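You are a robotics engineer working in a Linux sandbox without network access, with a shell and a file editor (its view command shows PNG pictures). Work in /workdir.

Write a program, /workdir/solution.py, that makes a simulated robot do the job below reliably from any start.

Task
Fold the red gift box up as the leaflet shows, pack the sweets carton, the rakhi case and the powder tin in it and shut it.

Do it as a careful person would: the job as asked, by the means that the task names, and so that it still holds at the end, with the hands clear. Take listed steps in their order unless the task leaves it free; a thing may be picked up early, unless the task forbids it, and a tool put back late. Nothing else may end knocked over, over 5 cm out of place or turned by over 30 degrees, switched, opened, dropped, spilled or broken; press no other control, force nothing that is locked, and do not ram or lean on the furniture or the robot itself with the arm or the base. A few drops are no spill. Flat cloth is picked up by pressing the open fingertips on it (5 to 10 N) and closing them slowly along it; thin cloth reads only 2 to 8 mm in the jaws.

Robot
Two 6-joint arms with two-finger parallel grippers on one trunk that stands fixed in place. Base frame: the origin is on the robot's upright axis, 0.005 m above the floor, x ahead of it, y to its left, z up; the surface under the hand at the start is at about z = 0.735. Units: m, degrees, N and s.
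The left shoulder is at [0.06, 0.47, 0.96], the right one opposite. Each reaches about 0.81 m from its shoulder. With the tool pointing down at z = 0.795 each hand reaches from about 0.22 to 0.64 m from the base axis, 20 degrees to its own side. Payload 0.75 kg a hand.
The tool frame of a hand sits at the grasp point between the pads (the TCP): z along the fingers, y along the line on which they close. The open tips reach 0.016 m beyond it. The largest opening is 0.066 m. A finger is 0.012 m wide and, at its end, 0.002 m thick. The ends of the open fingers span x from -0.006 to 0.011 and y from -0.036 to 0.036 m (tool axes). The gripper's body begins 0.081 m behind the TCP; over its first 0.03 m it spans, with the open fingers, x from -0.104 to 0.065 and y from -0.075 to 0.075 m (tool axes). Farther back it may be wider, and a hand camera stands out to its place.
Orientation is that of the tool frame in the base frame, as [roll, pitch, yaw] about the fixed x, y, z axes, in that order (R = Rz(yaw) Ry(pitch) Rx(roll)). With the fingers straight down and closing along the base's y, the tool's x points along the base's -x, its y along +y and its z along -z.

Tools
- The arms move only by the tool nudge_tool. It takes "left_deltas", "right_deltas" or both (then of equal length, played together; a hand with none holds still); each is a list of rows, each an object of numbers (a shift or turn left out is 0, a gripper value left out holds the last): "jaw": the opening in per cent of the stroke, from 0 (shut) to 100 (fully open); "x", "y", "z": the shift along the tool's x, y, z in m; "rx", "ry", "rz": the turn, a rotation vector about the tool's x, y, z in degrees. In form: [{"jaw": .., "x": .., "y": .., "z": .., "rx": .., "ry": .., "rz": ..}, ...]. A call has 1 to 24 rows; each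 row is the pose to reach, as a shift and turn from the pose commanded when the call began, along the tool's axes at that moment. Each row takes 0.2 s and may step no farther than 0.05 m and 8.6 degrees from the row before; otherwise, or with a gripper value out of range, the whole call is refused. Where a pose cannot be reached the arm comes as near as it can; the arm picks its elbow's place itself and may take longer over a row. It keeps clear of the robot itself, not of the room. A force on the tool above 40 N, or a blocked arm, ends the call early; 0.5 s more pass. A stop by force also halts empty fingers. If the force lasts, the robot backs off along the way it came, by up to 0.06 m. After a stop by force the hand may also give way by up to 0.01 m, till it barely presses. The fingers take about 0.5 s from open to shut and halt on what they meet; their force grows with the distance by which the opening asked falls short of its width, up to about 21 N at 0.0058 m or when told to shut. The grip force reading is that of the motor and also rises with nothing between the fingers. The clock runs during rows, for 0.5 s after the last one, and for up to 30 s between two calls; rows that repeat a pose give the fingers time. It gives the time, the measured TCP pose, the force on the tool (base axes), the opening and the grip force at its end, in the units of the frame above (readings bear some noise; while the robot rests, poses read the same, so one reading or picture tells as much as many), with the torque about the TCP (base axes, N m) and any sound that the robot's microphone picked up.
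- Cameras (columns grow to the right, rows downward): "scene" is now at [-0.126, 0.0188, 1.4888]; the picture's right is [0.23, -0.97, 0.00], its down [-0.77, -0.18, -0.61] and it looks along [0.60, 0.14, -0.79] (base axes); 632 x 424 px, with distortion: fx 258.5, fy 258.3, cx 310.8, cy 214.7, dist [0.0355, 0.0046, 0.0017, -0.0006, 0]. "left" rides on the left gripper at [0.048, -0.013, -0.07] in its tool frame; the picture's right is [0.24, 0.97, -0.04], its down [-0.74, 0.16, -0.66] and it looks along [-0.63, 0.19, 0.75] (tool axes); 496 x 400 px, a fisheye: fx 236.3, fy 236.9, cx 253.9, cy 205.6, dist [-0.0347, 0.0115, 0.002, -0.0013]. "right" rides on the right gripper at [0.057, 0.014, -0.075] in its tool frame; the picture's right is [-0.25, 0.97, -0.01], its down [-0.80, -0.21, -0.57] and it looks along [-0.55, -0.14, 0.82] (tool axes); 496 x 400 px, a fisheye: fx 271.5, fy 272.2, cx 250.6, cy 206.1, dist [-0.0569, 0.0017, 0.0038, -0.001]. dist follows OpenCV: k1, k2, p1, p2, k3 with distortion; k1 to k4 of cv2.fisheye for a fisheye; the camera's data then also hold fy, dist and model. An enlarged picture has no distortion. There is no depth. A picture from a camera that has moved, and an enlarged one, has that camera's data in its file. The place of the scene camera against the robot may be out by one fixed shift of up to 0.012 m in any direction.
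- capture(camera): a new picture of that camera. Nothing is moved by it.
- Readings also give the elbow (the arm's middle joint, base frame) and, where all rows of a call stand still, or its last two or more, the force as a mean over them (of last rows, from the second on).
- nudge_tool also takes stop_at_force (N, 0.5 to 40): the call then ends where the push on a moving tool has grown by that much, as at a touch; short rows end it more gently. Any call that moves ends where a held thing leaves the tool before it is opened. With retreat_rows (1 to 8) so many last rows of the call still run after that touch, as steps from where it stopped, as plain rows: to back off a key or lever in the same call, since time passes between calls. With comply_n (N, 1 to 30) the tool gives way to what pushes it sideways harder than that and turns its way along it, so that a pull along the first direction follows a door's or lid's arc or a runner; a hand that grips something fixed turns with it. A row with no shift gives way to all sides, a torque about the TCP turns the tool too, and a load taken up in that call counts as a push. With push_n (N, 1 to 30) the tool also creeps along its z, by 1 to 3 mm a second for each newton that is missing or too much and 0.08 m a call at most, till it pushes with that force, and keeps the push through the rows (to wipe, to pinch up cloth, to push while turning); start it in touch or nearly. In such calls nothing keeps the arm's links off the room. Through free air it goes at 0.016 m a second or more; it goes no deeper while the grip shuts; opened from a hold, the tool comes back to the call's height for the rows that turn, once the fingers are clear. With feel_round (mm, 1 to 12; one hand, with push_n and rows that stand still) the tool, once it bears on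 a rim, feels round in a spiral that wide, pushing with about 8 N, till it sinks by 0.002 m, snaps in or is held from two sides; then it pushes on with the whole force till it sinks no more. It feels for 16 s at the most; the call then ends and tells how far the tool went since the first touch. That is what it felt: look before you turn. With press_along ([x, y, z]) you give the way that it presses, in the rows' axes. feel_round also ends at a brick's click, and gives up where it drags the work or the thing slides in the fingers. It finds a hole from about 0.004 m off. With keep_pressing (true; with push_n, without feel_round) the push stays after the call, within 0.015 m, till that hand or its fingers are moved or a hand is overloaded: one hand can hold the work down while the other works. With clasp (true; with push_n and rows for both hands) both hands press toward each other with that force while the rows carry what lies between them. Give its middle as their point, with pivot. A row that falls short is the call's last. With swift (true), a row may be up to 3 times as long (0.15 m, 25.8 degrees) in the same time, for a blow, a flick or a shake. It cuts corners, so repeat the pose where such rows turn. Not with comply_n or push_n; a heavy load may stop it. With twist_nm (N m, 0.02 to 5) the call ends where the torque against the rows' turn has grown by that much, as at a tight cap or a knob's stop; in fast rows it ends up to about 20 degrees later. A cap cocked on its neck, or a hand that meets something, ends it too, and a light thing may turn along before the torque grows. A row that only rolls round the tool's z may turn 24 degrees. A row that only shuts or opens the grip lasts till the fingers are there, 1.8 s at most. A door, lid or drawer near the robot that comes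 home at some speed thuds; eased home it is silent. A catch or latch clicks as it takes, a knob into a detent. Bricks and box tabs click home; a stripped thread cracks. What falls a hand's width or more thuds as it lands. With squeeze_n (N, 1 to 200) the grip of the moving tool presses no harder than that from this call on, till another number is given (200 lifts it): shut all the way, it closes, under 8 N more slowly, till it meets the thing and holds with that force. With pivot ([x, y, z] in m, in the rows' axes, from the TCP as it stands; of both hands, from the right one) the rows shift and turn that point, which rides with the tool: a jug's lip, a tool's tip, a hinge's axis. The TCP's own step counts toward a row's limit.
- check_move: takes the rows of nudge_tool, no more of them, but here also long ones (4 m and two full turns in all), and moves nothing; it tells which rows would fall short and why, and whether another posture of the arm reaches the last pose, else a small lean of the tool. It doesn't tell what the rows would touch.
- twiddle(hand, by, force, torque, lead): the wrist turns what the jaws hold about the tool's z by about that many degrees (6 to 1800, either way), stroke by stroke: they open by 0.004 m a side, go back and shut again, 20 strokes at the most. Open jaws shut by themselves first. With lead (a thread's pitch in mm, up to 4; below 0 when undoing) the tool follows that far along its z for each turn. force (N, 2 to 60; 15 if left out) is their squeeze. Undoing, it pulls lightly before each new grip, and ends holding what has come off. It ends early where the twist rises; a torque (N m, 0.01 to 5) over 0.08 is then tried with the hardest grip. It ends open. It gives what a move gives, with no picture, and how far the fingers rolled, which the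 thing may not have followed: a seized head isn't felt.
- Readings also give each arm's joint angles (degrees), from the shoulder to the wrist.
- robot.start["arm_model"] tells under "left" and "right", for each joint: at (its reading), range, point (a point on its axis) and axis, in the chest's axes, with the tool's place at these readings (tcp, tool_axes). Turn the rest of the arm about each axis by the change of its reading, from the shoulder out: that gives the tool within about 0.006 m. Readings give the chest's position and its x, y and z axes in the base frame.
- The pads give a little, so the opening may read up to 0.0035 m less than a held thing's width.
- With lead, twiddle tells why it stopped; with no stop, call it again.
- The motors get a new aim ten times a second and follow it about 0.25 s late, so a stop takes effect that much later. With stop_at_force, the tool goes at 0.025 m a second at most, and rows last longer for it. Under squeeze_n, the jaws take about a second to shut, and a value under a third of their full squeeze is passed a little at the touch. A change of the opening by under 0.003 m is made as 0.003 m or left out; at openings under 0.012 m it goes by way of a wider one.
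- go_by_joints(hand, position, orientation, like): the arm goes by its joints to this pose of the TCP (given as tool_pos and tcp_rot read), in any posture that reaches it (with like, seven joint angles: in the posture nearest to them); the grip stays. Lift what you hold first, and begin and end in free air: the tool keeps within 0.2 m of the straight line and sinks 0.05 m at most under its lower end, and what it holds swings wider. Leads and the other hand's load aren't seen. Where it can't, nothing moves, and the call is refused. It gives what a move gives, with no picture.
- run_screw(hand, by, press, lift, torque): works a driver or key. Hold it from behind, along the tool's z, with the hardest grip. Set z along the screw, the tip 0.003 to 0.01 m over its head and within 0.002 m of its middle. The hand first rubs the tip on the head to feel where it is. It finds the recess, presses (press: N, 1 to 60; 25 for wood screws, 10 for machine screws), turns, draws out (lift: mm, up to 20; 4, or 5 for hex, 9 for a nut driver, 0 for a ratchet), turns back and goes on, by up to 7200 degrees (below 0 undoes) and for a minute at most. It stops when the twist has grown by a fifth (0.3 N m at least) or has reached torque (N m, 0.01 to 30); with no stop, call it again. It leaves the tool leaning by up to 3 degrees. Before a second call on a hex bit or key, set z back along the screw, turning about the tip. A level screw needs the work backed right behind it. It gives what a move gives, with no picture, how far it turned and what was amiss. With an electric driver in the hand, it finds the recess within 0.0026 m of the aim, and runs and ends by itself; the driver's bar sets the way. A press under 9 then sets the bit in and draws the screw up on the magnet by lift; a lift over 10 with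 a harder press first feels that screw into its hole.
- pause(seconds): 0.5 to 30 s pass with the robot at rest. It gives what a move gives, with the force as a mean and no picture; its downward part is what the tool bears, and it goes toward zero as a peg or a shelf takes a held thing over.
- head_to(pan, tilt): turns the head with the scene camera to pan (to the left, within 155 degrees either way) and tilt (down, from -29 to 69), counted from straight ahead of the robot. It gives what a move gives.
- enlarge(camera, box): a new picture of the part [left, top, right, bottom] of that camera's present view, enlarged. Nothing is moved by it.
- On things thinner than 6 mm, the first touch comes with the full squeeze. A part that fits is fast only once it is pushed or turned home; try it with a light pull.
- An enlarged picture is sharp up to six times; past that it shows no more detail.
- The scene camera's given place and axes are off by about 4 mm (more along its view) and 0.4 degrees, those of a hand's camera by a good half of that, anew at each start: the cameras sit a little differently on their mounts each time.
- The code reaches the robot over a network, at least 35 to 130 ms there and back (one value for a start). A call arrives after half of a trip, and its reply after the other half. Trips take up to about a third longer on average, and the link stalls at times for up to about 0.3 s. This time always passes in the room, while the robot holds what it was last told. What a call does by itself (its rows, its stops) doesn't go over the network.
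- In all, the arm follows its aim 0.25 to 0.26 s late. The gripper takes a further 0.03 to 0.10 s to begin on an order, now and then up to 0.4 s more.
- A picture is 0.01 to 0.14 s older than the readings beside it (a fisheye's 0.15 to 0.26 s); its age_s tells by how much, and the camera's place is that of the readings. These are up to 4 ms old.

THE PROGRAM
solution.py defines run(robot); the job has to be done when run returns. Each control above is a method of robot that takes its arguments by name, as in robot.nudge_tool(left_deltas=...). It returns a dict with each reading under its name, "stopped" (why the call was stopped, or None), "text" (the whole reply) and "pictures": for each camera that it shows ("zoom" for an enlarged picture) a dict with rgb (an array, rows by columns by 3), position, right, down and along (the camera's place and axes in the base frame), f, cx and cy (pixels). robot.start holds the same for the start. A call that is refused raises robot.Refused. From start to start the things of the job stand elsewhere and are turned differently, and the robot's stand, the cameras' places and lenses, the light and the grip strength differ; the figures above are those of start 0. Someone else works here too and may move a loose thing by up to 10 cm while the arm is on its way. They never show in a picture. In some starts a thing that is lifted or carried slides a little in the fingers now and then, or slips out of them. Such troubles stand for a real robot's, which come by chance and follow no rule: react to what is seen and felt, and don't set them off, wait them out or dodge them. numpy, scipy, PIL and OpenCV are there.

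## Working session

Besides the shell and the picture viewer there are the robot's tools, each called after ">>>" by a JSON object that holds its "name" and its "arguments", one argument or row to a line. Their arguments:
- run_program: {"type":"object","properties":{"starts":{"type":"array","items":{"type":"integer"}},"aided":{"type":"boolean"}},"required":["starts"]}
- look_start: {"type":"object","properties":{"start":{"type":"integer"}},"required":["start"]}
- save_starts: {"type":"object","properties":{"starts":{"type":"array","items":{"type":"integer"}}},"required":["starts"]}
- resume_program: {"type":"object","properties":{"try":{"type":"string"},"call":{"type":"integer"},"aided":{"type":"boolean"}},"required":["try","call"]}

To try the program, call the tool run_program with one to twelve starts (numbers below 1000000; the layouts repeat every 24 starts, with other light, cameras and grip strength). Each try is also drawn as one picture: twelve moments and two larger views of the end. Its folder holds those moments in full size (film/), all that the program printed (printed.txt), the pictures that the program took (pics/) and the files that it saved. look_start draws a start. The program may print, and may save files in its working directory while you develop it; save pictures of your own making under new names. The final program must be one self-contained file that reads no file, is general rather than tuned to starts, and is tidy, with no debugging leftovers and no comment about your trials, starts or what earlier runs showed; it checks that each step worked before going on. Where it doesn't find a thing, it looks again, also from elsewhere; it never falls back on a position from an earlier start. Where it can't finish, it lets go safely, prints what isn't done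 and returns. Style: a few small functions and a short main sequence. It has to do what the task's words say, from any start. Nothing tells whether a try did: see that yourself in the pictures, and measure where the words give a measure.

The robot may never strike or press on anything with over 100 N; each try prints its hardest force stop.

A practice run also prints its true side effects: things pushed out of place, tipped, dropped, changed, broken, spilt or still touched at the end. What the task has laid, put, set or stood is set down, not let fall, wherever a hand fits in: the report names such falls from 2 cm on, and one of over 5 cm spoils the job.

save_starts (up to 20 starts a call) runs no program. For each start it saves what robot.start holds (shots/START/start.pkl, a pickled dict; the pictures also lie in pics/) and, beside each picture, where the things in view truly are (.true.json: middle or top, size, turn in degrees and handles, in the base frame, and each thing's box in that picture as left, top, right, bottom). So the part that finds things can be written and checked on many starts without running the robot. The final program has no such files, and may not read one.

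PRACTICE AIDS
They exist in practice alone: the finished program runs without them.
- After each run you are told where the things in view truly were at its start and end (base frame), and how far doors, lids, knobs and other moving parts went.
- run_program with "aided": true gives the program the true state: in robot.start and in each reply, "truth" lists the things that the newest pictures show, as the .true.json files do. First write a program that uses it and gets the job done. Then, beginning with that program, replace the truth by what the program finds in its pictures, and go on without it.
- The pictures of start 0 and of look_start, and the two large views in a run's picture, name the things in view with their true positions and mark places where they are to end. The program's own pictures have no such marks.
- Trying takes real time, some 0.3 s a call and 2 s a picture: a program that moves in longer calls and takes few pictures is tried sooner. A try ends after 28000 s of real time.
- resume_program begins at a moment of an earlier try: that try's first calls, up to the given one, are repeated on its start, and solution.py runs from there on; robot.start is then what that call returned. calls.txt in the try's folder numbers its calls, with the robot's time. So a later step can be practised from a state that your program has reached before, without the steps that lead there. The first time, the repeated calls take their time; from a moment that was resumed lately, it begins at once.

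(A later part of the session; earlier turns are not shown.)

View /workdir/runs/092_start32/film.png

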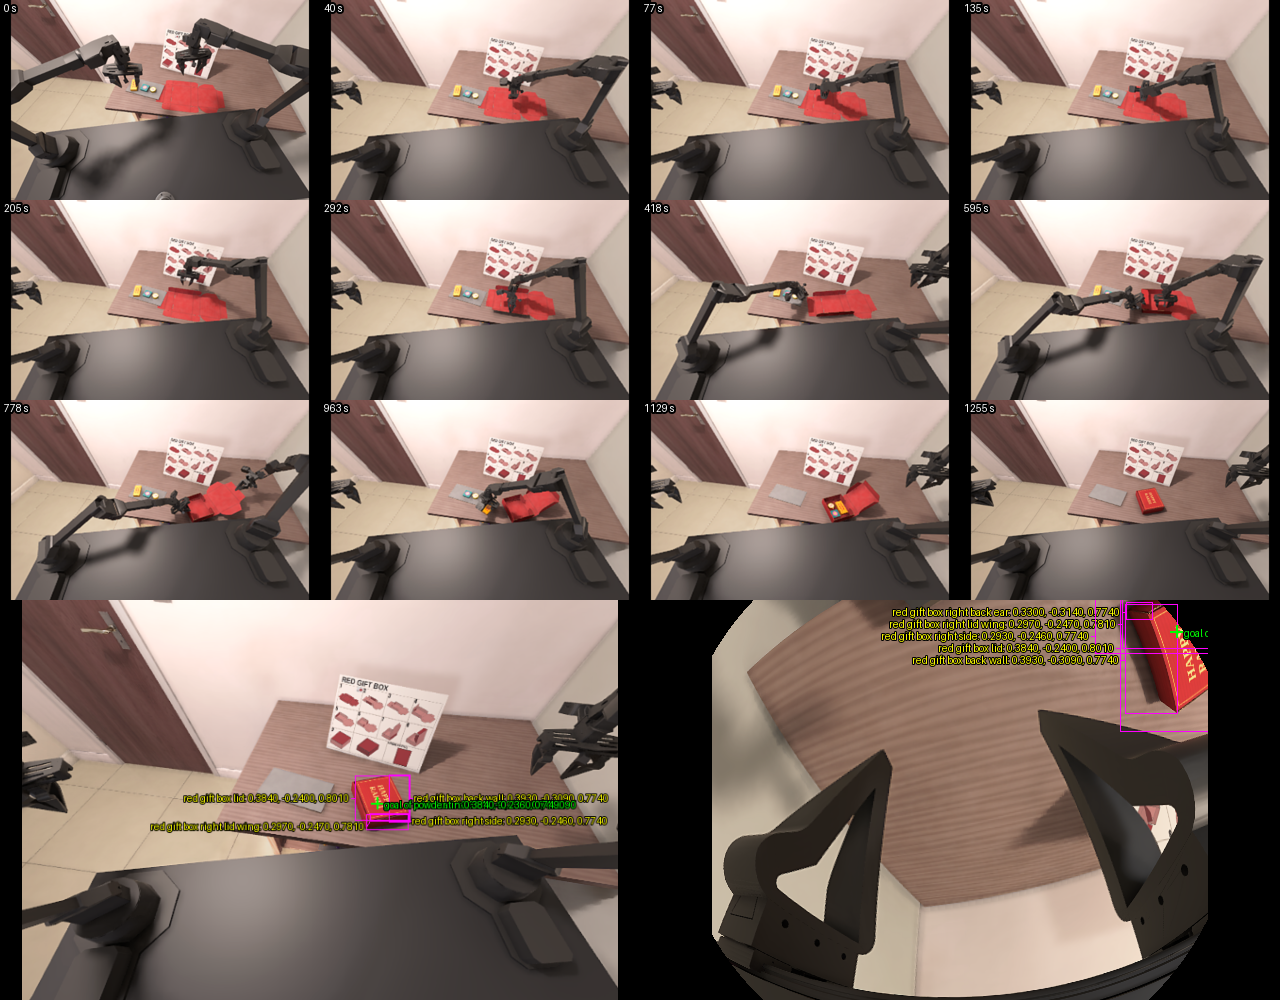

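```bash
cd /workdir && ./fin && cat src/a_geom.py src/b_vision.py
```

```text
 1769 11104 85696 solution.py
"""Fold the red gift box, pack three gifts in it and shut it.

Lengths are in millimetres and angles in degrees, except where the robot is called.
Box frame: origin on the table under the middle of the box's floor, y toward the front wall, z up.
A hand's pose is that of the point between its fingertips.
"""
from collections import namedtuple
from contextlib import suppress
from copy import deepcopy
from functools import partial
from itertools import product, zip_longest

import cv2
import numpy as np
from numpy.linalg import inv, norm
from scipy.ndimage import map_coordinates
from scipy.optimize import minimize
from scipy.spatial.transform import Rotation

# ---------------------------------------------------------------- geometry

X, Y, Z = np.eye(3)
DOWN = np.diag([-1.0, 1.0, -1.0])


def rot(vector):
    return cv2.Rodrigues(np.radians(np.asarray(vector, float)))[0]


def rotvec(R):
    return Rotation.from_matrix(R[:3, :3]).as_rotvec(degrees=True)


def pose(p=(0, 0, 0), R=np.eye(3)):
    T = np.eye(4)
    T[:3, :3], T[:3, 3] = R, p
    return T


def offset(six):
    return pose(six[:3], rot(six[3:]))


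def about(point, vector):
    R = rot(vector)
    return pose(point - R @ point, R)


def apply(T, points):
    return np.asarray(points, float) @ T[:3, :3].T + T[:3, 3]


def unit(v):
    return v / (norm(v, axis=-1, keepdims=True) + 1e-12)


def blend(A, B, t):
    return pose(A[:3, 3] + t * (B - A)[:3, 3], A[:3, :3] @ rot(t * rotvec(A[:3, :3].T @ B[:3, :3])))


def wrap(angle, period=360):
    return (angle + period / 2) % period - period / 2


class Block:
    """A cuboid that stands on its frame's origin."""

    def __init__(self, frame, size):
        self.frame, self.size = frame, np.array(size, float)

    def footprint(self):
        return apply(self.frame, list(product((-0.5, 0.5), (-0.5, 0.5), [0])) * self.size)

    def distance(self, points, axes=3):
        """Signed distance from points; with two axes, that from its footprint."""
        gaps = (abs((points - self.frame[:3, 3]) @ self.frame[:3, :3] - Z * self.size / 2) - self.size / 2)[..., :axes]
        return norm(np.maximum(gaps, 0), axis=-1) + np.minimum(gaps.max(-1), 0)

    def clearance(self, points):
        """How far some points keep from it, or how far they would shove it aside."""
        over = apply(inv(self.frame), points)[:, 2] > self.size[2] + 5
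        return np.where(over, self.distance(points), self.distance(points, 2)).min()


# ---------------------------------------------------------------- the arms

HANDS = ("left", "right")
OTHER = {"left": "right", "right": "left"}
SHOULDER = {"left": np.array([60.0, 470, 960]), "right": np.array([60.0, -470, 960])}
UPPER_ARM, FOREARM, ELBOW_BEND = 305.9, 300.0, 11.23
WRIST_TO_TIP, TCP_TO_TIP = np.array([2.6, 0, 215.7]), np.array([2.6, 0, 16.0])


def nearer_hand(point):
    return min(HANDS, key=lambda hand: norm(point - SHOULDER[hand]))


def chain(hand, q):
    """Fingertip pose, elbow, wrist and joint axes at the joint angles q."""
    waist = rot(Z * q[0])
    elbow = SHOULDER[hand] + UPPER_ARM * waist @ rot(Y * (q[1] + ELBOW_BEND))[:, 2]
    forearm = waist @ rot(Y * (q[1] + q[2])) @ rot(Z * q[3])
    wrist = elbow + FOREARM * forearm[:, 2]
    R = forearm @ rot(Y * q[4]) @ rot(Z * q[5])
    axes = np.array([Z, waist[:, 1], waist[:, 1], forearm[:, 2], forearm[:, 1], R[:, 2]])
    return pose(wrist + R @ WRIST_TO_TIP, R), elbow, wrist, axes


def joints(hand, T):
    """Joint angles for a fingertip pose, elbow up and wrist bent down; the arm stretches toward one too far off."""
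    d = T[:3, 3] - T[:3, :3] @ WRIST_TO_TIP - SHOULDER[hand]
    reach = min(norm(d), UPPER_ARM + FOREARM - 0.01)
    waist, slope = np.degrees([np.arctan2(d[1], d[0]), np.arccos(d[2] / norm(d))])
    upper, fore = (np.degrees(np.arccos((a * a + reach * reach - b * b) / (2 * a * reach)))
                   for a, b in ((UPPER_ARM, FOREARM), (FOREARM, UPPER_ARM)))
    M = (rot(Z * waist) @ rot(Y * (slope + fore))).T @ T[:3, :3]
    wrist = np.degrees([np.arctan2(M[1, 2], M[0, 2]), np.arccos(min(M[2, 2], 1)), np.arctan2(M[2, 1], -M[2, 0])])
    return np.array([waist, slope - upper - ELBOW_BEND, upper + fore + ELBOW_BEND, *wrist])


def sag_and_friction(hand, q, push=(0, 0, 0)):
    """How far each joint gives under the arm's weight and the fingertips' push, and how far it trails its command."""
    T, elbow, wrist, axes = chain(hand, q)
    gripper = 0.1 * T[:3, 2] + 0.007 * T[:3, 0]
    forearm = gripper + 1.75e-3 * (wrist - elbow)
    arm = forearm + 3.04e-3 * (elbow - SHOULDER[hand])
    load = (np.cross(Z, [arm, arm, forearm, gripper, gripper, gripper]) * axes).sum(1)
    torque = np.cross(axes, T[:3, 3] - np.array([SHOULDER[hand]] * 2 + [elbow] + [wrist] * 3)) @ push / 1000
    sag = load * [0, 1.02, 0.98, 4.18, 1.58, 0] - torque * [0.25, 0.19, 0.2, 0.45, 0.45, 1.0]
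    return sag, [0.12, 0.19, 0.42, 0.12, 0.17, 0.13] + abs(sag) * [0, 0.59, 0, 0.39, 0, 0]


def hand_balls():
    """Balls (x, y, z, radius, side of the jaw) that fill a shut hand, in the axes of its fingertips."""
    finger = [(0, 0.7 * r, -2.7 * r, r) for r in (2, 3, 4.5)]
    finger += [(s * x, y, z, r) for s in (-1, 1) for x, y, z, r in
               ((4, 1, -3, 1.7), (5, 2, -8, 2.7), (6, 4, -15, 4), (7, 6, -23, 5.5), (9, 8.5, -33, 7.5),
                (11, 12, -46, 10), (16, 14.5, -61, 12), (16, 16, -77, 13))]
    balls = [(x, side * y, z, r, side) for side in (-1, 1) for x, y, z, r in finger]
    balls += [(0, y, -108, 26, 0) for y in (-58, -30, 0, 30, 58)]
    balls += [(0, 0, z, 38, 0) for z in (-145, -180, -215)]
    return np.array(balls + [(50, 0, -95, 25, 0), (-85, 0, -137, 34, 0), (-50, 0, -143, 22, 0)], float)


HAND_BALLS = hand_balls()


def arm_balls(hand, q, opening):
    """Centres and radii of balls that fill an arm."""
    T, elbow, wrist, _ = chain(hand, q)
    links = np.r_[np.linspace(wrist, elbow, 9)[1:], np.linspace(elbow, SHOULDER[hand], 7)[1:], [SHOULDER[hand] - 90 * Z]]
    return (np.r_[apply(T, HAND_BALLS[:, :3] + HAND_BALLS[:, 4:] * Y * opening / 2), links],
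            np.r_[HAND_BALLS[:, 3], [36] * 5, [55] * 3, [45] * 6, 100])


# ---------------------------------------------------------------- the box

CARD = 1.5


def box_panels():
    """name: (parent, outline in the flat blank); an outline's first edge is the crease to its parent."""
    def strip(y0, y1, w0, w1):
        return [(-w0, y0), (w0, y0), (w1, y1), (-w1, y1)]

    panels = {"floor": (None, strip(-74.5, 74.5, 91, 91)),
              "front": ("floor", strip(74.5, 126.5, 91, 91)),
              "rim": ("front", strip(126.5, 131.4, 88.6, 88.6)),
              "inner": ("rim", strip(131.4, 182.3, 88.6, 85.9)),
              "back": ("floor", strip(-74.5, -126.5, 91, 91)),
              "lid": ("back", strip(-126.5, -269, 87.3, 87.3)),
              "flap": ("lid", strip(-269, -313.3, 83.2, 71.5))}
    for side, s in (("far", 1), ("near", -1)):
        for name, parent, outline in (
                ("side", "floor", [(91, -72.3), (91, 72.3), (142.9, 72.3), (142.9, -72.3)]),
                ("front ear", side + " side", [(92.5, 72.3), (141.5, 72.3), (141.5, 112), (131.4, 132.2), (92.5, 132.2)]),
                ("back ear", side + " side", [(92.5, -72.3), (141.5, -72.3), (141.5, -109.2), (131.6, -129.1), (92.5, -129.1)]),
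                ("wing", "lid", [(87.3, -264), (87.3, -129.5), (97, -133), (106.4, -139.4), (120.6, -157.5), (132.4, -181),
                                 (132.4, -246.5)])):
            panels[f"{side} {name}"] = (parent, [(s * x, y) for x, y in outline])
    return {name: (parent, anticlockwise(np.c_[outline, [CARD / 2] * len(outline)]))
            for name, (parent, outline) in panels.items()}


def anticlockwise(corners):
    turning = np.cross(corners[1] - corners[0], corners[2] - corners[1])[2]
    return corners if turning > 0 else np.roll(corners[::-1], 2, axis=0)


PANELS = box_panels()
CREASES = list(PANELS)[1:]


def panel_frames(box, angles):
    """For each panel, the motion that takes it from the flat blank to its place."""
    frames = {"floor": box}
    for name in CREASES:
        parent, corners = PANELS[name]
        frames[name] = frames[parent] @ about(corners[0], unit(corners[1] - corners[0]) * angles.get(name, 0))
    return frames


def edge_points(step=4.0):
    """Points along all panels' edges: place, direction and number of the panel."""
    rows = [(*(a + unit(b - a) * t), *unit(b - a), k)
            for k, (_, corners) in enumerate(PANELS.values())
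            for a, b in zip(corners, np.roll(corners, -1, axis=0)) for t in np.arange(3, norm(b - a) - 2, step)]
    rows = np.array(rows)
    return rows[:, :3], rows[:, 3:6], rows[:, 6].astype(int)


EDGE_AT, EDGE_ALONG, EDGE_PANEL = edge_points()


def cast(frames, origin, rays):
    """Distance to the first panel along each ray and that panel's number (-1 for none)."""
    depth, hit = np.full(len(rays), np.inf), np.full(len(rays), -1)
    for k, (name, (_, corners)) in enumerate(PANELS.items()):
        back = inv(frames[name])
        o, d = apply(back, origin), rays @ back[:3, :3].T
        t = (CARD / 2 - o[2]) / (d[:, 2] + 1e-12)
        inward = np.cross(Z, unit(np.roll(corners, -1, axis=0) - corners))
        inside = ((o + t[:, None] * d) @ inward.T > (corners * inward).sum(1) - 0.8).all(1)
        first = inside & (t > 0) & (t < depth)
        depth[first], hit[first] = t[first], k
    return depth, hit


# ---------------------------------------------------------------- seeing

DECK_EDGE, DECK_TOP = 186.0, 833.0
SEEN, FOUND = 0.5, 0.38


class View:
    """A picture with its camera and the arms' readings."""

    def __init__(self, camera, picture, q, openings):
        self.camera, self.data, self.q, self.openings = camera, picture, dict(q), dict(openings)
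        self.rgb = cv2.GaussianBlur(picture["rgb"].astype(np.float32), (0, 0), 0.7)
        self.red = np.clip(0.55 * np.percentile(redness(self.rgb), 98), 0.2, 0.3)
        self.votes = np.where(redness(self.rgb) > self.red, 1, -1 * (self.rgb.max(2) > 90))
        u, _, vt = np.linalg.svd(np.array([picture["right"], picture["down"], picture["along"]]).T)
        self.mount = pose(1000 * np.array(picture["position"]), u @ vt)
        if camera in HANDS:
            self.mount = inv(chain(camera, q[camera])[0]) @ self.mount

    def pixels(self, points):
        """Where points, given in the camera's axes, show."""
        x, y, z = np.moveaxis(points, -1, 0)
        model, k = self.data.get("model"), self.data.get("dist")
        if model == "fisheye":
            r = np.hypot(x, y) + 1e-9
            t = np.minimum(np.arctan2(r, z), 1.6)
            s = t * (1 + k[0] * t ** 2 + k[1] * t ** 4 + k[2] * t ** 6 + k[3] * t ** 8) / r
            a, b = x * s, y * s
        else:
            a, b = x / np.maximum(z, 1e-3), y / np.maximum(z, 1e-3)
            if model:
                r = a * a + b * b
                s = 1 + k[0] * r + k[1] * r * r + k[4] * r ** 3
                a, b = a * s + 2 * k[2] * a * b + k[3] * (r + 2 * a * a), b * s + k[2] * (r + 2 * b * b) + 2 * k[3] * a * b
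        return np.stack([self.data["f"] * a + self.data["cx"], self.data.get("fy", self.data["f"]) * b + self.data["cy"]], -1)

    def colours(self, pixels):
        return cv2.remap(self.rgb, pixels.astype(np.float32), None, cv2.INTER_LINEAR)


def redness(rgb):
    return (rgb[..., 0] - rgb[..., 1]) / (rgb[..., 0] + rgb[..., 1] + 10)


STATE = ["x", "y", "z", "pitch", "roll", "yaw"] + CREASES
BOX, FOLDS = slice(0, 6), slice(6, 20)
ERRORS = {"scene": slice(20, 26), "left": slice(26, 44), "right": slice(44, 62)}


def box_pose(x):
    """The box may be pitched up on its front edge or rolled up on its far edge."""
    return pose(x[:3], rot(Z * x[5])) @ about(75 * Y, -X * x[3]) @ about(91 * X, Y * x[4])


def true_tip(x, hand, q):
    errors = x[ERRORS[hand]]
    return arm_base(x, hand) @ chain(hand, q + errors[12:])[0]


def arm_base(x, hand):
    return pose(SHOULDER[hand]) @ offset(x[ERRORS[hand]][6:12]) @ pose(-SHOULDER[hand])


def camera_pose(x, view):
    T = view.mount @ offset(x[ERRORS[view.camera]][:6])
    return true_tip(x, view.camera, view.q[view.camera]) @ T if view.camera in HANDS else T


def colours_at(x, view, points):
    return view.colours(view.pixels(apply(inv(camera_pose(x, view)), points)))


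def grid(xs, ys, z=0.0):
    return np.stack(np.broadcast_arrays(np.asarray(xs, float)[:, None], ys, z), -1)


def edges_in_space(x):
    frames = panel_frames(box_pose(x), dict(zip(CREASES, x[FOLDS])))
    T = np.array(list(frames.values()))[EDGE_PANEL]
    return np.einsum("nij,nj->ni", T[:, :3, :3], EDGE_AT) + T[:, :3, 3], T[:, :3, :3], frames


def unhidden(x, view, points):
    """Which points the robot itself doesn't hide from a camera."""
    camera = camera_pose(x, view)
    eye = camera[:3, 3]
    rays, depth = unit(points - eye), norm(points - eye, axis=1)
    free = rays @ camera[:3, 2] > 0.55
    for hand in HANDS:
        centres, radii = arm_balls(hand, joints(hand, true_tip(x, hand, view.q[hand])), view.openings[hand])
        along, distance = rays @ (centres - eye).T, norm(centres - eye, axis=1)
        radii = radii + 1 + 0.012 * distance
        free &= ~((distance ** 2 - along ** 2 < radii ** 2) & (along > 0) & (along < depth[:, None]) & (distance > 1.3 * radii)).any(1)
    if view.camera == "scene":
        free &= eye[0] + rays[:, 0] * (DECK_TOP - eye[2]) / rays[:, 2] > DECK_EDGE + 8
    return free


def edge_motion(x, view, free):
    """Pixels of all edge points and how they move with the free parts of the state."""
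    points, back = edges_in_space(x)[0], inv(camera_pose(x, view))
    pixels = view.pixels(apply(back, points))
    J = np.zeros((len(points), 2, len(x)))
    for i in np.r_[BOX, FOLDS, ERRORS[view.camera]]:
        if free[i]:
            moved = x + 0.01 * (np.arange(len(x)) == i)
            seen = apply(back, edges_in_space(moved)[0]) if i < FOLDS.stop else apply(inv(camera_pose(moved, view)), points)
            J[:, :, i] = (view.pixels(seen) - pixels) / 0.01
    return J


def visible_edges(x, view):
    """Edge points that should show: number, pixel, outward normal, and whether no card lies behind them."""
    points, axes, frames = edges_in_space(x)
    camera = camera_pose(x, view)
    eye, back = camera[:3, 3], inv(camera)
    rays, depth = unit(points - eye), norm(points - eye, axis=1)
    along, face = np.einsum("nij,nj->ni", axes, EDGE_ALONG), axes[:, :, 2]
    out = unit(np.cross(along, rays)) * np.sign((rays * face).sum(1))[:, None]
    aside = out * (1.2 + 2.5 * depth / view.data["f"])[:, None]
    behind_depth, behind = cast(frames, eye, unit(points + aside - eye))
    faces = np.array([T[:3, 2] for T in frames.values()])
    distinct = (behind < 0) | (abs((faces[behind] * face).sum(1)) < 0.85) & (behind_depth > depth - 15)
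    index = np.flatnonzero(distinct & (cast(frames, eye, rays)[0] > depth - 4) & unhidden(x, view, points))
    points = (points + face * CARD / 2 * np.sign((out * face).sum(1))[:, None])[index]
    pixels = view.pixels(apply(back, points))
    normal = unit(view.pixels(apply(back, points + 0.1 * along[index])) - pixels)[:, ::-1] * [1, -1]
    normal *= np.sign(((view.pixels(apply(back, points + 0.1 * out[index])) - pixels) * normal).sum(1))[:, None]
    inside = ((pixels > 3) & (pixels < np.array(view.rgb.shape[1::-1]) - 4)).all(1)
    return index[inside], pixels[inside], normal[inside], behind[index][inside] < 0


def edge_strength(view, pixels, normal, outline, reach):
    """How much each place along the normals looks like an edge of the card; 1 is just enough."""
    steps = np.arange(-reach - 3, reach + 3.01, 0.5)
    rgb = view.colours(pixels[:, None] + normal[:, None] * steps[:, None])
    red, light = redness(rgb), np.log(rgb.sum(2) + 30)
    against_table = (red[:, 4:-8] - red[:, 8:-4]) / 0.05
    against_card = abs(light[:, 4:-8] - light[:, 8:-4]) / 0.06 * (red[:, 12:] > view.red)
    strength = np.where(outline[:, None], against_table, against_card)
    return steps[6:-6], strength * (red[:, 3:-9] > view.red) * (rgb[:, 12:].max(2) > 25)


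def find_edges(x, view, reach):
    """Edge points found within reach pixels of their expected place: number, normal and distance."""
    index, pixels, normal, outline = visible_edges(x, view)
    if not len(index):
        return index, normal, np.zeros(0), index
    steps, strength = edge_strength(view, pixels, normal, outline, reach)
    peak = (strength[:, 1:-1] >= strength[:, :-2]) & (strength[:, 1:-1] >= strength[:, 2:]) & (strength[:, 1:-1] > 1)
    k = (peak * np.minimum(strength, 3 + 0.1 * strength)[:, 1:-1] / (1 + (steps[1:-1] / reach) ** 2)).argmax(1) + 1
    a, b, c = (strength[np.arange(len(k)), k + i] for i in (-1, 0, 1))
    found = peak.any(1)
    return index[found], normal[found], (steps[k] + 0.25 * (a - c) / np.minimum(a - 2 * b + c, -1e-6))[found], index


def covered_red(x, view):
    """By how many pixels the red ones in the box's silhouette outnumber the others, but for those as dark as the robot."""
    back, mask = inv(camera_pose(x, view)), np.zeros(view.votes.shape, np.uint8)
    for name, T in panel_frames(back @ box_pose(x), dict(zip(CREASES, x[FOLDS]))).items():
        cv2.fillConvexPoly(mask, np.int32(view.pixels(apply(T, PANELS[name][1])).round()), 1)
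    return view.votes[mask > 0].sum()


def evidence(x, views):
    """How well the views, first the head's, bear a state out: what shows counts for it, what is missing against it."""
    edges = [find_edges(x, view, 4) for view in views]
    return covered_red(x, views[0]) / 300 + sum(len(found) - 0.45 * len(expected) for found, _, _, expected in edges)


def sweep(*names, **fixed):
    """All the ways in which some creases may stand."""
    return [dict(zip(names, angles), **fixed) for angles in product(range(90, -4, -3 * len(names))[::-1], repeat=len(names))]


def with_angles(x, angles):
    return np.array([angles.get(name, value) for name, value in zip_longest(STATE, x)])


def likeliest(x, options, views):
    """Options for some creases' angles, in the order in which the views bear them out."""
    return sorted(options, key=lambda option: -evidence(with_angles(x, option), views))


def locate(x, view, turns, reach):
    """The state with the box moved and turned to where its silhouette best covers red."""
    eye, half, cell = camera_pose(x, view)[:3, 3], 380, 4
    steps = np.arange(-half - reach, half + reach, cell)
    red = np.clip(redness(colours_at(x, view, x[:3] + grid(steps, steps))), 0.1, 0.4)
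    matches = []
    for turn in turns:
        mask = np.zeros((2 * half // cell,) * 2, np.float32)
        for name, T in panel_frames(box_pose(x) @ pose(R=rot(Z * turn)), dict(zip(CREASES, x[FOLDS]))).items():
            rays = apply(T, PANELS[name][1]) - eye
            shadow = eye + rays * (x[2] - eye[2]) / rays[:, 2:] - x[:3]
            cv2.fillConvexPoly(mask, np.round((shadow[:, 1::-1] + half) / cell).astype(np.int32), 1)
        band = cv2.dilate(mask, np.ones((11, 11))) - mask
        _, score, _, (j, i) = cv2.minMaxLoc(cv2.matchTemplate(red, mask / mask.sum() - band / band.sum(), cv2.TM_CCORR))
        matches.append((score, i * cell - reach, j * cell - reach, turn))
    moved = x.copy()
    moved[[0, 1, 5]] += max(matches)[1:]
    return moved


class Belief:
    """Mean and covariance of the box's pose, its creases' angles and the errors of the cameras and the arms."""

    def __init__(self):
        arm = [2, 2, 2, 0.25, 0.25, 0.25, 3, 3, 3, 0.4, 0.4, 0.4, 0.5, 0.6, 0.6, 3, 2.5, 3]
        self.x = np.r_[450, 0, 735, np.zeros(59)]
        self.cov = np.diag(np.square([30, 30, 10, 0.01, 0.01, 5] + [0.01] * 14 + [7, 7, 8, 0.4, 0.4, 0.4] + arm + arm))

    @property
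    def box(self):
        return pose(self.x[:3], rot(Z * self.x[5]))

    @property
    def frames(self):
        return panel_frames(box_pose(self.x), self.angles)

    @property
    def angles(self):
        return dict(zip(CREASES, self.x[FOLDS]))

    def expect(self, name, angle, spread):
        i = STATE.index(name)
        self.x[i], self.cov[i], self.cov[:, i] = angle, 0, 0
        self.cov[i, i] = spread ** 2

    def loosen(self, shift, turn, hands=()):
        """Allow for the box having slid, its creases having crept and some arms having taken another posture."""
        self.cov[[0, 1, 5], [0, 1, 5]] += np.square([shift, shift, turn])
        self.cov[FOLDS, FOLDS] += 0.3 * np.diag(self.x[FOLDS] > 5)
        for hand in hands:
            i = np.r_[ERRORS[hand]][6:]
            self.cov[i, i] += np.square([0.3] * 3 + [0.02] * 3 + [0.05, 0.05, 0.05, 0.15, 0.15, 0.15])

    def fit(self, views, reaches, start=None):
        """The state that best explains the views, its covariance, and the share of expected edges that were found."""
        x = (self.x if start is None else start).copy()
        prior, free = inv(self.cov), np.diag(self.cov) > 0.011 ** 2
        motions = [edge_motion(x, view, free) for view in views]
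        for reach in reaches:
            found = [find_edges(x, view, reach) for view in views]
            J = np.concatenate([np.einsum("nk,nkp->np", f[1], motion[f[0]]) for f, motion in zip(found, motions)])
            miss, step = np.concatenate([f[2] for f in found]), np.zeros(len(x))
            for scale in np.maximum(0.5, reach * np.array([0.6, 0.4, 0.25, 0.15, 0.15])):
                weight = 1 / (1 + ((miss - J @ step) / scale) ** 2) ** 2 / (3 * scale) ** 2
                information = prior + J.T @ (J * weight[:, None])
                step = np.linalg.solve(information, prior @ (self.x - x) + J.T @ (weight * miss))
            x += step
            if abs(step).max() > 3:
                motions = [edge_motion(x, view, free) for view in views]
        return x, inv(information), (abs(miss - J @ step) < 1.2).sum() / (sum(len(f[3]) for f in found) + 5)

    def update(self, views, doubts=(), enough=SEEN):
        """Take in new views; returns the share of edges found. A doubt is a crease that may stand anyhow, or a list of options."""
        start = self.fit(views[:1], (30, 15, 8, 4))[0]
        x, cov, share = self.fit(views, (24, 16, 10, 5, 3, 2), start)
        for doubt in doubts:
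            options = likeliest(x, sweep(doubt) if doubt in CREASES else doubt, views)
            for option in options[:1 + len(options) // 64]:
                if abs(with_angles(x, option) - x).max() > 4:
                    guess = deepcopy(self)
                    for name, angle in option.items():
                        guess.expect(name, angle, 8)
                    fitted = guess.fit(views, (16, 10, 5, 3, 2), with_angles(x, option))
                    if evidence(fitted[0], views) > evidence(x, views) + 3:
                        self.x, self.cov, (x, cov, share) = guess.x, guess.cov, fitted
        if share > enough:
            self.x, self.cov = x, cov
        return share
```

```bash
cd /workdir && cat src/b_wares.py src/c_motion.py src/d_survey.py
```

```text
# A kind of thing is known by the outline of its top, inside which a weighted sum of red, green and blue is the higher.
Kind = namedtuple("Kind", "sizes height symmetry tint cell enough")
GIFTS = {"sweets carton": Kind([(103, 49), (110, 52), (117, 55)], 20, 180, (0, 1, -1), 2, 0.7),
         "rakhi case": Kind([(52, 52), (57, 57)], 18, 90, (-1, 0.7, 0.3), 2, 0.6),
         "powder tin": Kind([(45, 45), (49, 49)], 19, 0, (-0.3, 0, 1), 2, 0.8)}
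BOARD = Kind(list(product((266, 280, 294), (141, 151, 161))), 9, 180, (-1.5, -0.5, 2.4), 3, 0.45)
TIN_LABEL = 0.82
LEAFLET, LEAFLET_LEAN = np.array([120, 424, 400]), 30


def map_points(centre, reach, cell):
    steps = np.arange(-(reach // cell), reach // cell + 1) * cell
    return centre + grid(steps, steps)


def tint_map(x, view, kind, foot, reach, cell):
    """A map of the measure by which a kind of top stands out, blank where the box hides it; a glossy top may also glare white."""
    points = map_points(foot + Z * kind.height, reach + int(norm(kind.sizes[-1]) / 2), cell)
    rgb, eye = colours_at(x, view, points), camera_pose(x, view)[:3, 3]
    depth, _ = cast(panel_frames(pose(4 * Z) @ box_pose(x), dict(zip(CREASES, x[FOLDS]))), eye, (points - eye).reshape(-1, 3))
    return np.where(depth.reshape(points.shape[:2]) < 1, np.nan, rgb @ kind.tint + 2 * np.maximum(rgb.min(-1) - 215, 0))


def outline(kind, size):
    """Points round a top, or round the pale label on a round one, and their inward normals."""
    if not kind.symmetry:
        out = np.array([rot(Z * angle)[0] for angle in range(0, 360, 6)])
        return out * size[0] / 2 * TIN_LABEL, -out
    corners = np.array([(1, 1, 0), (-1, 1, 0), (-1, -1, 0), (1, -1, 0), (1, 1, 0)]) * [*size[:2], 0] / 2
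    rows = np.array([(a + unit(b - a) * t, np.cross(Z, unit(b - a)))
                     for a, b in zip(corners, corners[1:]) for t in np.arange(2, norm(b - a) - 1, 2)])
    return rows[:, 0], rows[:, 1]


def match_outline(tint, cell, shapes, turns):
    """Where on a map one of some outlines best follows its steps: score, shift from the middle, turn and number of the outline."""
    slope = np.nan_to_num(np.dstack(np.gradient(cv2.GaussianBlur(tint.astype(np.float32), (3, 3), 0))))
    slope /= norm(slope, axis=2, keepdims=True) + 5
    half = int(max(norm(points, axis=1).max() for points, _ in shapes) / cell) + 1
    matches = []
    for (k, (points, normals)), turn in product(enumerate(shapes), turns):
        template, R = np.zeros((2 * half + 1, 2 * half + 1, 2), np.float32), rot(Z * turn)[:2]
        np.add.at(template, tuple(np.round(R @ points.T / cell + half).astype(int)), normals @ R.T / len(points))
        _, score, _, (j, i) = cv2.minMaxLoc(cv2.matchTemplate(slope, template, cv2.TM_CCORR))
        matches.append((score, [(i + half - len(tint) // 2) * cell, (j + half - len(tint) // 2) * cell, 0], turn, k))
    return max(matches)


def spot(x, view, kind, foot, reach):
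    """The likeliest place of a thing near a point of the surface that it stands on."""
    _, shift, turn, k = match_outline(tint_map(x, view, kind, foot, reach, kind.cell), kind.cell,
                                      [outline(kind, size) for size in kind.sizes], range(0, kind.symmetry or 1, 3))
    return Block(pose(foot + shift, rot(Z * turn)), [*kind.sizes[k], kind.height])


def refine(x, view, kind, block):
    """A block moved and scaled to fit a view, and the share of its unhidden outline that shows there."""
    points, normals = outline(kind, block.size)
    tint = tint_map(x, view, kind, block.frame[:3, 3], 15, 1)

    def changed(change):
        scale = 1 + change[3] / block.size[0]
        return Block(block.frame @ pose([*change[:2], 0], rot(Z * change[2] * bool(kind.symmetry))), block.size * [scale, scale, 1])

    def either_side(change, gap):
        new = changed(change)
        rings = points * new.size / block.size + Z * kind.height + np.multiply.outer([gap, -gap], normals)
        cells = apply(new.frame, rings) - block.frame[:3, 3] + len(tint) // 2
        return map_coordinates(tint, np.moveaxis(cells, -1, 0)[:2], order=1, cval=np.nan)

    def misfit(change, gaps):
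        steps = [np.nan_to_num(np.subtract(*either_side(change, gap))) for gap in gaps]
        return -sum((step / (abs(step) + 20)).mean() for step in steps) + (change[3] / 30) ** 2

    change = np.zeros(4)
    for gaps in (4, 2), (2, 0.7):
        change = minimize(misfit, change, (gaps,), "Nelder-Mead",
                          options={"initial_simplex": change + gaps[1] * np.eye(5, 4), "xatol": 0.05, "fatol": 1e-3}).x
    inside, outside = either_side(change, 1.5)
    return changed(change), (inside > np.maximum(outside + 10, -15)).mean() / max(np.isfinite(inside + outside).mean(), 0.7)


def find_leaflet(x, view):
    """The leaflet, a pale board that stands behind the box, as a block that leans back from its foot; or None."""
    centre, cell = np.array([680, x[1], x[2]]), 3
    rgb = colours_at(x, view, map_points(centre, 450, cell))
    pale = 200 * rgb[..., 2] / (rgb.max(-1) + 1)
    pale[cv2.dilate(np.uint8(redness(rgb) > view.red), np.ones((3, 3))) > 0] = np.nan
    foot = grid([0], np.arange(-LEAFLET[1] / 2, LEAFLET[1] / 2, 2))[0]
    score, shift, turn, _ = match_outline(pale, cell, [(foot, foot * 0 + X)], np.arange(-45, 45, 1.5))
    frame = pose(centre + shift, rot(Z * turn) @ rot(Y * LEAFLET_LEAN)) @ pose(X * LEAFLET[0] / 2)
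    return Block(frame, LEAFLET + 20 * Y) if score > 0.3 else None


def find_wall(x, view):
    """The wall along the table's right edge, as a block: it begins at the line that best parts two even surfaces."""
    def frame(y, turn):
        return pose(x[:3], rot(Z * turn)) @ pose(Y * y)

    def contrast(edge):
        points = apply(frame(*edge), grid(range(0, 500, 10), [60, 10, -10, -40]))
        pixels = view.pixels(apply(inv(camera_pose(x, view)), points))
        light = np.log(view.colours(pixels) + 10)
        steps = norm(np.diff(light - 0.7 * light.mean(2, keepdims=True), axis=1), axis=2)
        shown = cv2.remap(bright, pixels.astype(np.float32), None, cv2.INTER_NEAREST).all(1)
        return np.tanh(steps @ [-15, 15, -15])[shown].sum()

    bright = cv2.erode(np.uint8(view.rgb.max(2) > 60), np.ones((9, 9)))
    edge = max(product(range(-900, -480, 6), range(-30, 31, 2)), key=contrast)
    return Block(frame(*edge) @ pose((0, -250, -100)), (2000, 500, 2000))

# ---------------------------------------------------------------- moving

class Failed(Exception):
    """A step did not work."""


def require(condition, complaint):
    if not condition:
        raise Failed(complaint)


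DECK = Block(pose([DECK_EDGE - 500, 0, 0]), [1000, 3000, DECK_TOP])
PLENTY = 25
ASTRAY = 13
FLIPS = np.eye(4), pose(R=rot(180 * Z))


def attitude(azimuth, lean, roll=0):
    """Fingers pointing down, leaning so that they point toward an azimuth, rolled about their length."""
    return rot(Z * azimuth) @ rot(-Y * lean) @ rot(Z * roll) @ DOWN


def lean_of(T):
    return np.degrees(np.arccos(np.clip(-T[2, 2], -1, 1)))


def raised(T, height):
    return pose(Z * height) @ T


def bearing(v):
    return np.degrees(np.arctan2(v[1], v[0]))


def shortfall(margins):
    return (np.maximum(PLENTY - np.asarray(margins), 0) ** 3).sum()


PARK = {"left": pose([250, 560, 1020], attitude(20, 0)), "right": pose([250, -600, 1020], attitude(-20, 0))}


class Rig:
    """The robot, with its arms' sag, friction and calibration errors made up for, and what it knows of the table."""

    def __init__(self, robot):
        self.robot, self.reply, self.belief = robot, robot.start, Belief()
        self.wide, self.table, self.blocks, self.heard, self.retrying = None, None, {}, "", False
        self.command, self.sure, self.aim, self.heading, self.push, self.bias = {}, {}, {}, {}, {}, {}
        for hand in HANDS:
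            self.restart(hand, self.reading(hand))

    def restart(self, hand, command):
        self.command[hand], self.sure[hand], self.aim[hand] = command, True, self.q(hand)
        self.heading[hand], self.push[hand], self.bias[hand] = np.zeros(6), np.zeros(3), np.zeros(6)

    def lose_track(self, hand, push=(0, 0, 0)):
        """The robot has changed an arm's command: estimate it from where the arm is."""
        self.restart(hand, self.command_for(hand, self.q(hand), push, 0))
        self.sure[hand] = False

    def reading(self, hand):
        R = Rotation.from_euler("xyz", self.reply[hand + "_tcp_rot"], degrees=True).as_matrix()
        return pose(1000 * np.array(self.reply[hand + "_tool_pos"]), R) @ pose(TCP_TO_TIP)

    def q(self, hand):
        return joints(hand, self.reading(hand))

    def tip(self, hand):
        return true_tip(self.belief.x, hand, self.q(hand))

    def aimed(self, hand):
        return true_tip(self.belief.x, hand, self.aim[hand])

    def lag(self, hand):
        return norm((self.tip(hand) - self.aimed(hand))[:3, 3])

    def opening(self, hand):
        return 1000 * self.reply[hand + "_grip_width"]

    def solve(self, hand, T):
        return joints(hand, inv(arm_base(self.belief.x, hand)) @ T) - self.belief.x[ERRORS[hand]][12:]

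    def view(self, camera, window=None):
        reply = self.robot.enlarge(camera=camera, box=window) if window else self.robot.capture(camera=camera)
        picture = reply["pictures"]["zoom" if window else camera]
        return View(camera, picture, {h: self.q(h) for h in HANDS}, {h: self.opening(h) for h in HANDS})

    def close_up(self, point, half):
        """An enlarged picture from the head around a point."""
        u, v = self.wide.pixels(apply(inv(camera_pose(self.belief.x, self.wide)), point))
        height, width = self.wide.rgb.shape[:2]
        u, v = int(np.clip(u, 1.5 * half, width - 1.5 * half)), int(np.clip(v, half, height - half))
        return self.view("scene", [u - 3 * half // 2, v - half, u + 3 * half // 2, v + half])

    def overview(self):
        return self.close_up(apply(self.belief.box, (0, -55, 25)), 64)

    def look(self, *hands, doubts=(), shift=4):
        """Update the belief from the head and some hands, searching for the box if need be; returns how far it has moved."""
        belief, before = self.belief, self.belief.box
        views = [self.overview()] + [self.view(hand) for hand in hands]
        belief.loosen(shift, shift / 2, hands)
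        if belief.update(views, doubts) <= SEEN:
            believed, belief.x = belief.x, locate(belief.x, self.view("scene"), range(-45, 46, 3), 160)
            belief.loosen(10, 4)
            if belief.update([self.overview()] + views[1:], doubts, FOUND) <= FOUND:
                belief.x = believed
                raise Failed("the box doesn't look as it should")
        return norm(apply(belief.box, PANELS["floor"][1]) - apply(before, PANELS["floor"][1]), axis=1).max()

    def other_arm(self, hand, poses=()):
        """Balls that fill the arm which is not this hand's, where it is and at some poses to come."""
        other = OTHER[hand]
        balls = [arm_balls(other, joints(other, T), self.opening(other)) for T in [self.aimed(other), *poses]]
        return [np.concatenate(part) for part in zip(*balls)]

    def margins(self, hand, T, opening=66, other=None, force=0):
        """The margins that a pose leaves to the joints' ends, the table, the deck, the arm's foot, the things and the other arm.

        The command that presses down with a force has to clear the deck as well."""
        q = joints(hand, T)
        (centres, foot), (radii, foot_radius) = ((part[:-7], part[-1]) for part in arm_balls(hand, q, opening))
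        bulky = radii > 20
        margins = [(q[2] - 32) * 1.5, (68 - q[1]) * 5, (170 - q[2]) * 3, min(q[4] - 14, 122 - q[4]) * 2, 166 - abs(q[[3, 5]]).max(),
                   3 * (605 - norm(apply(T, -WRIST_TO_TIP) - SHOULDER[hand])), (centres[:, 2] - radii)[bulky].min() - self.belief.x[2] - 5,
                   (DECK.distance(centres) - radii).min(), (norm(centres - foot, axis=1) - radii).min() - foot_radius + 5]
        margins += [(block.distance(centres[bulky]) - radii[bulky]).min() for block in self.blocks.values()]
        if force:
            strained = arm_balls(hand, q - 1.6 * sag_and_friction(hand, q, -force * Z)[0], opening)[0][:-7]
            margins.append((DECK.distance(strained) - radii).min() + 3)
        if other:
            margins.append((norm(centres[:, None] - other[0], axis=2) - radii[:, None] - other[1]).min() - 8)
        return margins

    def cramp(self, hand, poses, *conditions):
        return shortfall(np.min([self.margins(hand, T, *conditions) for T in poses], axis=0))

    def on_table(self, points):
        """How far points lie, at the least, inside the ground that is known to be table."""
        return min(cv2.pointPolygonTest(self.table, (float(x), float(y)), True) for x, y, _ in points)

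    def wait(self, seconds):
        self.reply = self.robot.pause(seconds=seconds)

    def command_for(self, hand, q, push, heading):
        """The pose to command so that the joints, coming with a heading, rest at q while the fingertips push."""
        sag, friction = sag_and_friction(hand, q, push)
        return chain(hand, q - sag + friction * heading + self.bias[hand])[0]

    def stages(self, hand, path, step, jaws):
        """A path, with an opening at each pose, cut into short steps; the hand stays the way round that it is."""
        stages = [(self.aimed(hand), self.opening(hand))]
        for T, jaw in zip(path, jaws):
            start, opening = stages[-1]
            T = max((T @ flip for flip in FLIPS), key=lambda P: np.vdot(start[:3, :3], P[:3, :3]))
            n = max(norm((T - start)[:3, 3]) / step, norm(rotvec(inv(start) @ T)) / min(7, 1.2 * step),
                    abs(self.solve(hand, T) - self.solve(hand, start)).max() / 10)
            stages += [(blend(start, T, t), opening + t * (jaw - opening)) for t in np.linspace(0, 1, int(n - 1e-6) + 2)[1:]]
        return stages[1:]

    def rows(self, hand, path, step, jaw=None, push=(0, 0, 0)):
        """The commands that take the fingertips along a path and then push with a force.

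        jaw is the opening to take at once, or a list of openings to pass through, one for each pose."""
        stages = [(T, opening if np.ndim(jaw) else jaw, self.push[hand] if norm(push) else push)
                  for T, opening in self.stages(hand, path, step, jaw if np.ndim(jaw) else [0] * len(path))]
        commands = [(self.command[hand], None)]
        for T, opening, force in stages + [(*stages[-1][:2], push)] * (not np.allclose(stages[-1][2], push)):
            before, q = (self.aim[hand], self.push[hand]), self.solve(hand, T)
            strain = sag_and_friction(hand, q, before[1])[0] - sag_and_friction(hand, q, force)[0]
            heading = np.clip(self.heading[hand] + (q - before[0] + strain) / 0.06, -1, 1)
            if step < 10 and norm((self.command_for(hand, *before, heading) - commands[-1][0])[:3, 3]) > 4:
                commands.append((self.command_for(hand, *before, heading), None))
            commands.append((self.command_for(hand, q, force, heading), opening))
            self.aim[hand], self.push[hand], self.heading[hand] = q, np.array(force, float), heading
        rows = []
        for (A, _), (B, opening) in zip(commands, commands[1:]):
            n = int(max(norm((B - A)[:3, 3]) / 46, norm(rotvec(inv(A) @ B)) / 8.3)) + 1
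            rows += [(blend(A, B, (i + 1) / n), opening) for i in range(n)]
        return rows

    def send(self, hand, rows, **options):
        while rows:
            shifts = [inv(self.command[hand] @ pose(-TCP_TO_TIP)) @ T @ pose(-TCP_TO_TIP) for T, _ in rows[:24]]
            n = np.argmax([norm(rotvec(D)) > 100 for D in shifts] + [True])
            self.reply = self.robot.nudge_tool(**{hand + "_deltas": [delta(D, jaw) for D, (_, jaw) in zip(shifts[:n], rows)]}, **options)
            self.command[hand], rows = rows[n - 1][0], rows[n:]
            self.heard += "".join(line for line in self.reply["text"].splitlines() if "heard" in line)
            stopped, short = self.reply["stopped"], "out of reach" in self.reply["text"]
            if stopped:
                for halted in HANDS:
                    self.lose_track(halted)
                raise Failed(stopped)
            if short and not np.allclose(shifts, np.eye(4)):
                self.lose_track(hand, self.push[hand])
                raise Failed(f"the {hand} arm fell short")
            if short:  # a strained wrist gives way as the jaws open
                relaxed = self.command_for(hand, self.q(hand), np.zeros(3), 0)
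                self.command[hand], self.sure[hand] = pose(self.command[hand][:3, 3], relaxed[:3, :3]), False

    def move(self, hand, *path, step=25.0, jaw=None, squeeze=25, push=(0, 0, 0), rest=0):
        rows = self.rows(hand, path, step, jaw, push)
        self.send(hand, rows + rows[-1:] * rest, **({} if jaw is None else {"squeeze_n": squeeze}))

    def grip(self, hand, opening, squeeze=25):
        """Open or shut the jaws where they are; returns the opening."""
        self.send(hand, [(self.command[hand], opening)] * 3, squeeze_n=squeeze)
        return self.opening(hand)

    def clear_height(self):
        """Above this height the fingertips pass over the box and the gifts."""
        return max(edges_in_space(self.belief.x)[0][:, 2].max() + 35, self.belief.x[2] + 75)

    def eased(self, hand, T):
        """A pose in free air, shifted and turned about the fingertips as far as the joints and the tall things need."""
        for _ in range(4):
            out = apply(T, -WRIST_TO_TIP) - SHOULDER[hand]
            T = pose(unit(out * [1, 1, 0]) * min(0, 590 - norm(out))) @ T
            q = joints(hand, T)
            T[:3, :3] = chain(hand, np.r_[q[:3], np.clip(q[3:], (-165, 16, -165), (165, 120, 165))])[0][:3, :3]
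            for block in [DECK] + [block for block in self.blocks.values() if block.size[2] > 100]:
                gaps = (block.distance(apply(T, HAND_BALLS[:, :3]) + np.eye(4, 3)[:, None]) - HAND_BALLS[:, 3]).min(1)
                T[:3, 3] += (gaps[:3] - gaps[3]) * max(0, 5 - gaps[3])
        return T

    def across(self, hand, start, end, step=1000):
        """Poses along a straight line, turning the way that the joints allow."""
        first, last = (joints(hand, self.eased(hand, T)) for T in (start, end))
        n = int(max(abs(last - first).max() / 30, norm((end - start)[:3, 3]) / step))
        return [self.eased(hand, pose((start + t * (end - start))[:3, 3], chain(hand, first + t * (last - first))[0][:3, :3]))
                for t in np.linspace(0, 1, n + 2)]

    def travel(self, hand, T, **options):
        """Go up, across and down to a pose; by way of the parking place if the commanded pose is in doubt."""
        if not self.sure[hand] and T is not PARK[hand]:
            self.park(hand)
        start, end = (raised(P, max(0, self.clear_height() - P[2, 3])) for P in (self.aimed(hand), T))
        self.move(hand, *self.across(hand, start, end), T, step=40, **options)

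    def settle(self, hand, within=0.7):
        """In free air, correct the command until the fingertips are where they should be."""
        goal = self.aimed(hand)
        require(self.lag(hand) < ASTRAY, f"the {hand} hand isn't where it was sent")
        for _ in range(3):
            if self.lag(hand) < within:
                break
            friction = sag_and_friction(hand, self.q(hand))[1]
            lead = self.aim[hand] - self.q(hand) + friction * self.heading[hand]
            self.heading[hand] = np.clip(lead / friction, -1, 1)
            self.bias[hand] += lead - friction * self.heading[hand]
            self.aim[hand] = self.q(hand)
            self.move(hand, goal, step=9)

    def withdraw(self, hand, distance=50):
        self.move(hand, self.eased(hand, self.aimed(hand) @ pose(-distance * Z)), rest=1)

    def parked(self, hand):
        return norm((self.aimed(hand) - PARK[hand])[:3, 3]) < 60

    def park(self, hand):
        if not self.parked(hand):
            self.travel(hand, PARK[hand])
        if not self.sure[hand]:
            self.home(hand)

    def home(self, hand):
        """Go by the joints to the parking place, which also makes the commanded pose known."""
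        T = PARK[hand]
        self.reply = self.robot.go_by_joints(hand=hand, position=(apply(T, -TCP_TO_TIP) / 1000).tolist(),
                                             orientation=Rotation.from_matrix(T[:3, :3]).as_euler("xyz", degrees=True).tolist(),
                                             like=np.insert(joints(hand, T), 2, 0).tolist())
        self.restart(hand, T)


def delta(D, jaw):
    row = dict(zip(("x", "y", "z", "rx", "ry", "rz"), map(float, [*D[:3, 3] / 1000, *rotvec(D)])))
    return row if jaw is None else row | {"jaw": float(np.clip(jaw / 0.66, 0, 100))}


def let_go(rig):
    """Open the jaws a little, draw both hands back and park them."""
    for hand in HANDS:
        with suppress(Failed, rig.robot.Refused):
            if not rig.parked(hand) and rig.opening(hand) > 0.4:
                rig.grip(hand, rig.opening(hand) + 16)
    for hand in HANDS[::-1]:
        for _ in range(5):
            with suppress(Failed, rig.robot.Refused):
                if not rig.parked(hand):
                    rig.withdraw(hand, 40)
                    lag = rig.lag(hand)
                    rig.lose_track(hand)
                    require(lag < ASTRAY, "the hand is still held up")
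                rig.park(hand)
                break



# ---------------------------------------------------------------- getting to know the table

LOOKOUTS = {"right": [((0, -60, 150), 0, 0, -45), ((20, 30, 90), 0, 0, -125), ((0, -30, 70), 80, 30, -165), ((20, -150, 80), 0, 0, -20),
                      ((0, -200, 110), 60, 45, -80), ((-30, -30, 70), -90, 30, 150), ((0, 20, 70), 0, 0, 125), ((0, -60, 60), 0, 25, 0)],
            "left": [((-20, 140, 150), 0, 15, 40), ((0, 80, 90), 0, 25, 0), ((-50, 100, 90), -45, 45, 40), ((-30, 120, 100), 0, 15, 110),
                     ((-30, 100, 90), 50, 35, 10), ((-30, 120, 100), 0, 15, -100), ((-50, 100, 100), -20, 45, -80)]}


def find_blank(rig):
    """Park the arms and find the flat blank and the leaflet from the head."""
    for hand in HANDS:
        rig.home(hand)
    for pan in (-5, -30, 20):
        rig.reply, rig.belief = rig.robot.head_to(pan=pan, tilt=54), Belief()
        rig.wide = rig.view("scene")
        rig.belief.x = locate(rig.belief.x, rig.wide, range(-180, 180, 4), 500)
        if rig.belief.update([rig.overview()]) > SEEN and (leaflet := find_leaflet(rig.belief.x, rig.wide)):
            rig.blocks = {"leaflet": leaflet, "wall": find_wall(rig.belief.x, rig.wide)}
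            return
    raise Failed("the flat box and its leaflet aren't in sight")


def lookout(rig, hand, point, turn, lean, roll):
    """A pose over the blank, drawn toward the arm's own ground as far as need be."""
    point = apply(rig.belief.box, point)
    inward = unit((SHOULDER[hand] - point) * [1, 1, 0])
    poses = [pose(point + inward * nearer + X * aside, attitude(bearing(-inward) + turn, lean, roll * share))
             for nearer, aside, share in product(range(0, 200, 30), (0, 40, -40), (1, 0.8))]
    return min(poses, key=lambda T: rig.cramp(hand, [T]) + 30 * norm(T[:3, 3] - point))


def calibrate(rig, hand):
    """Learn an arm's errors from its camera's pictures of the box."""
    def edges_in_place():
        rig.park(hand)
        return (abs(find_edges(belief.x, rig.overview(), 3)[2]) < 1).sum()

    belief, views = rig.belief, []
    x, before = belief.x, edges_in_place()
    for place in LOOKOUTS[hand]:
        rig.travel(hand, lookout(rig, hand, *place), jaw=66, rest=2)
        views.append(rig.view(hand))
        x, cov, share = belief.fit(views, (40, 30, 20, 10, 5, 3, 2)[min(len(views), 3) - 1:], x)
    require(edges_in_place() > 0.7 * before, "the box was moved")
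    require(share > SEEN, f"the {hand} hand's camera doesn't see the box")
    belief.x, belief.cov = x, cov


def ground(rig, point, name):
    """The point under another at which a gift would stand: on the table, the board or another gift."""
    tops = [block.frame[2, 3] + block.size[2] for other, block in rig.blocks.items()
            if other not in (name, "leaflet") and block.distance(point, 2) < 0]
    return np.array([*point[:2], max(tops, default=rig.belief.x[2])])


def sight(rig, name, view, point, reach, slack=0):
    """Search a view for a gift around a point and note its place; returns whether enough of it, less some slack, shows there."""
    block = spot(rig.belief.x, view, GIFTS[name], point, reach)
    foot = ground(rig, block.frame[:3, 3], name) if "board" in rig.blocks else point
    if abs(foot[2] - point[2]) > 2:
        block = spot(rig.belief.x, view, GIFTS[name], foot, 30)
    block, share = refine(rig.belief.x, view, GIFTS[name], block)
    if found := share > GIFTS[name].enough - slack:
        rig.blocks[name] = block
    return found


def find_gift(rig, name):
    """Whether the head finds a gift: where it was, else where it seems to be, else anywhere on the table."""
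    def places():
        for hand in HANDS:
            rig.park(hand)
            if name in rig.blocks:
                yield rig.blocks[name].frame[:3, 3]
        middle = np.array([450, 0, rig.belief.x[2] + BOARD.height])
        yield spot(rig.belief.x, rig.view("scene"), GIFTS[name], middle, 450).frame[:3, 3]
        for point in middle + grid((-100, 120), (120, -120, 360, -360)).reshape(-1, 3):
            yield spot(rig.belief.x, rig.close_up(point, 60), GIFTS[name], point, 130).frame[:3, 3]

    return any(sight(rig, name, rig.close_up(point, 36), point, 40) for point in places())


def survey(rig):
    """Find the box, calibrate the right arm on it, and find the other things; between them all there is table."""
    find_blank(rig)
    calibrate(rig, "right")
    x = rig.belief.x
    for name in GIFTS:
        require(find_gift(rig, name), f"the {name} isn't in sight")
    middle = np.mean([rig.blocks[name].frame[:3, 3] for name in GIFTS], axis=0) - Z * BOARD.height
    view = rig.close_up(middle, 64)
    board, share = refine(x, view, BOARD, spot(x, view, BOARD, middle, 90))
    require(share > BOARD.enough, "the board under the gifts isn't in sight")
    rig.blocks |= {"board": board, "leaflet": find_leaflet(x, rig.wide) or rig.blocks["leaflet"]}
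    points = np.r_[edges_in_space(x)[0], board.footprint(), rig.blocks["leaflet"].footprint()]
    rig.table = cv2.convexHull(np.float32(points[:, :2]))
```

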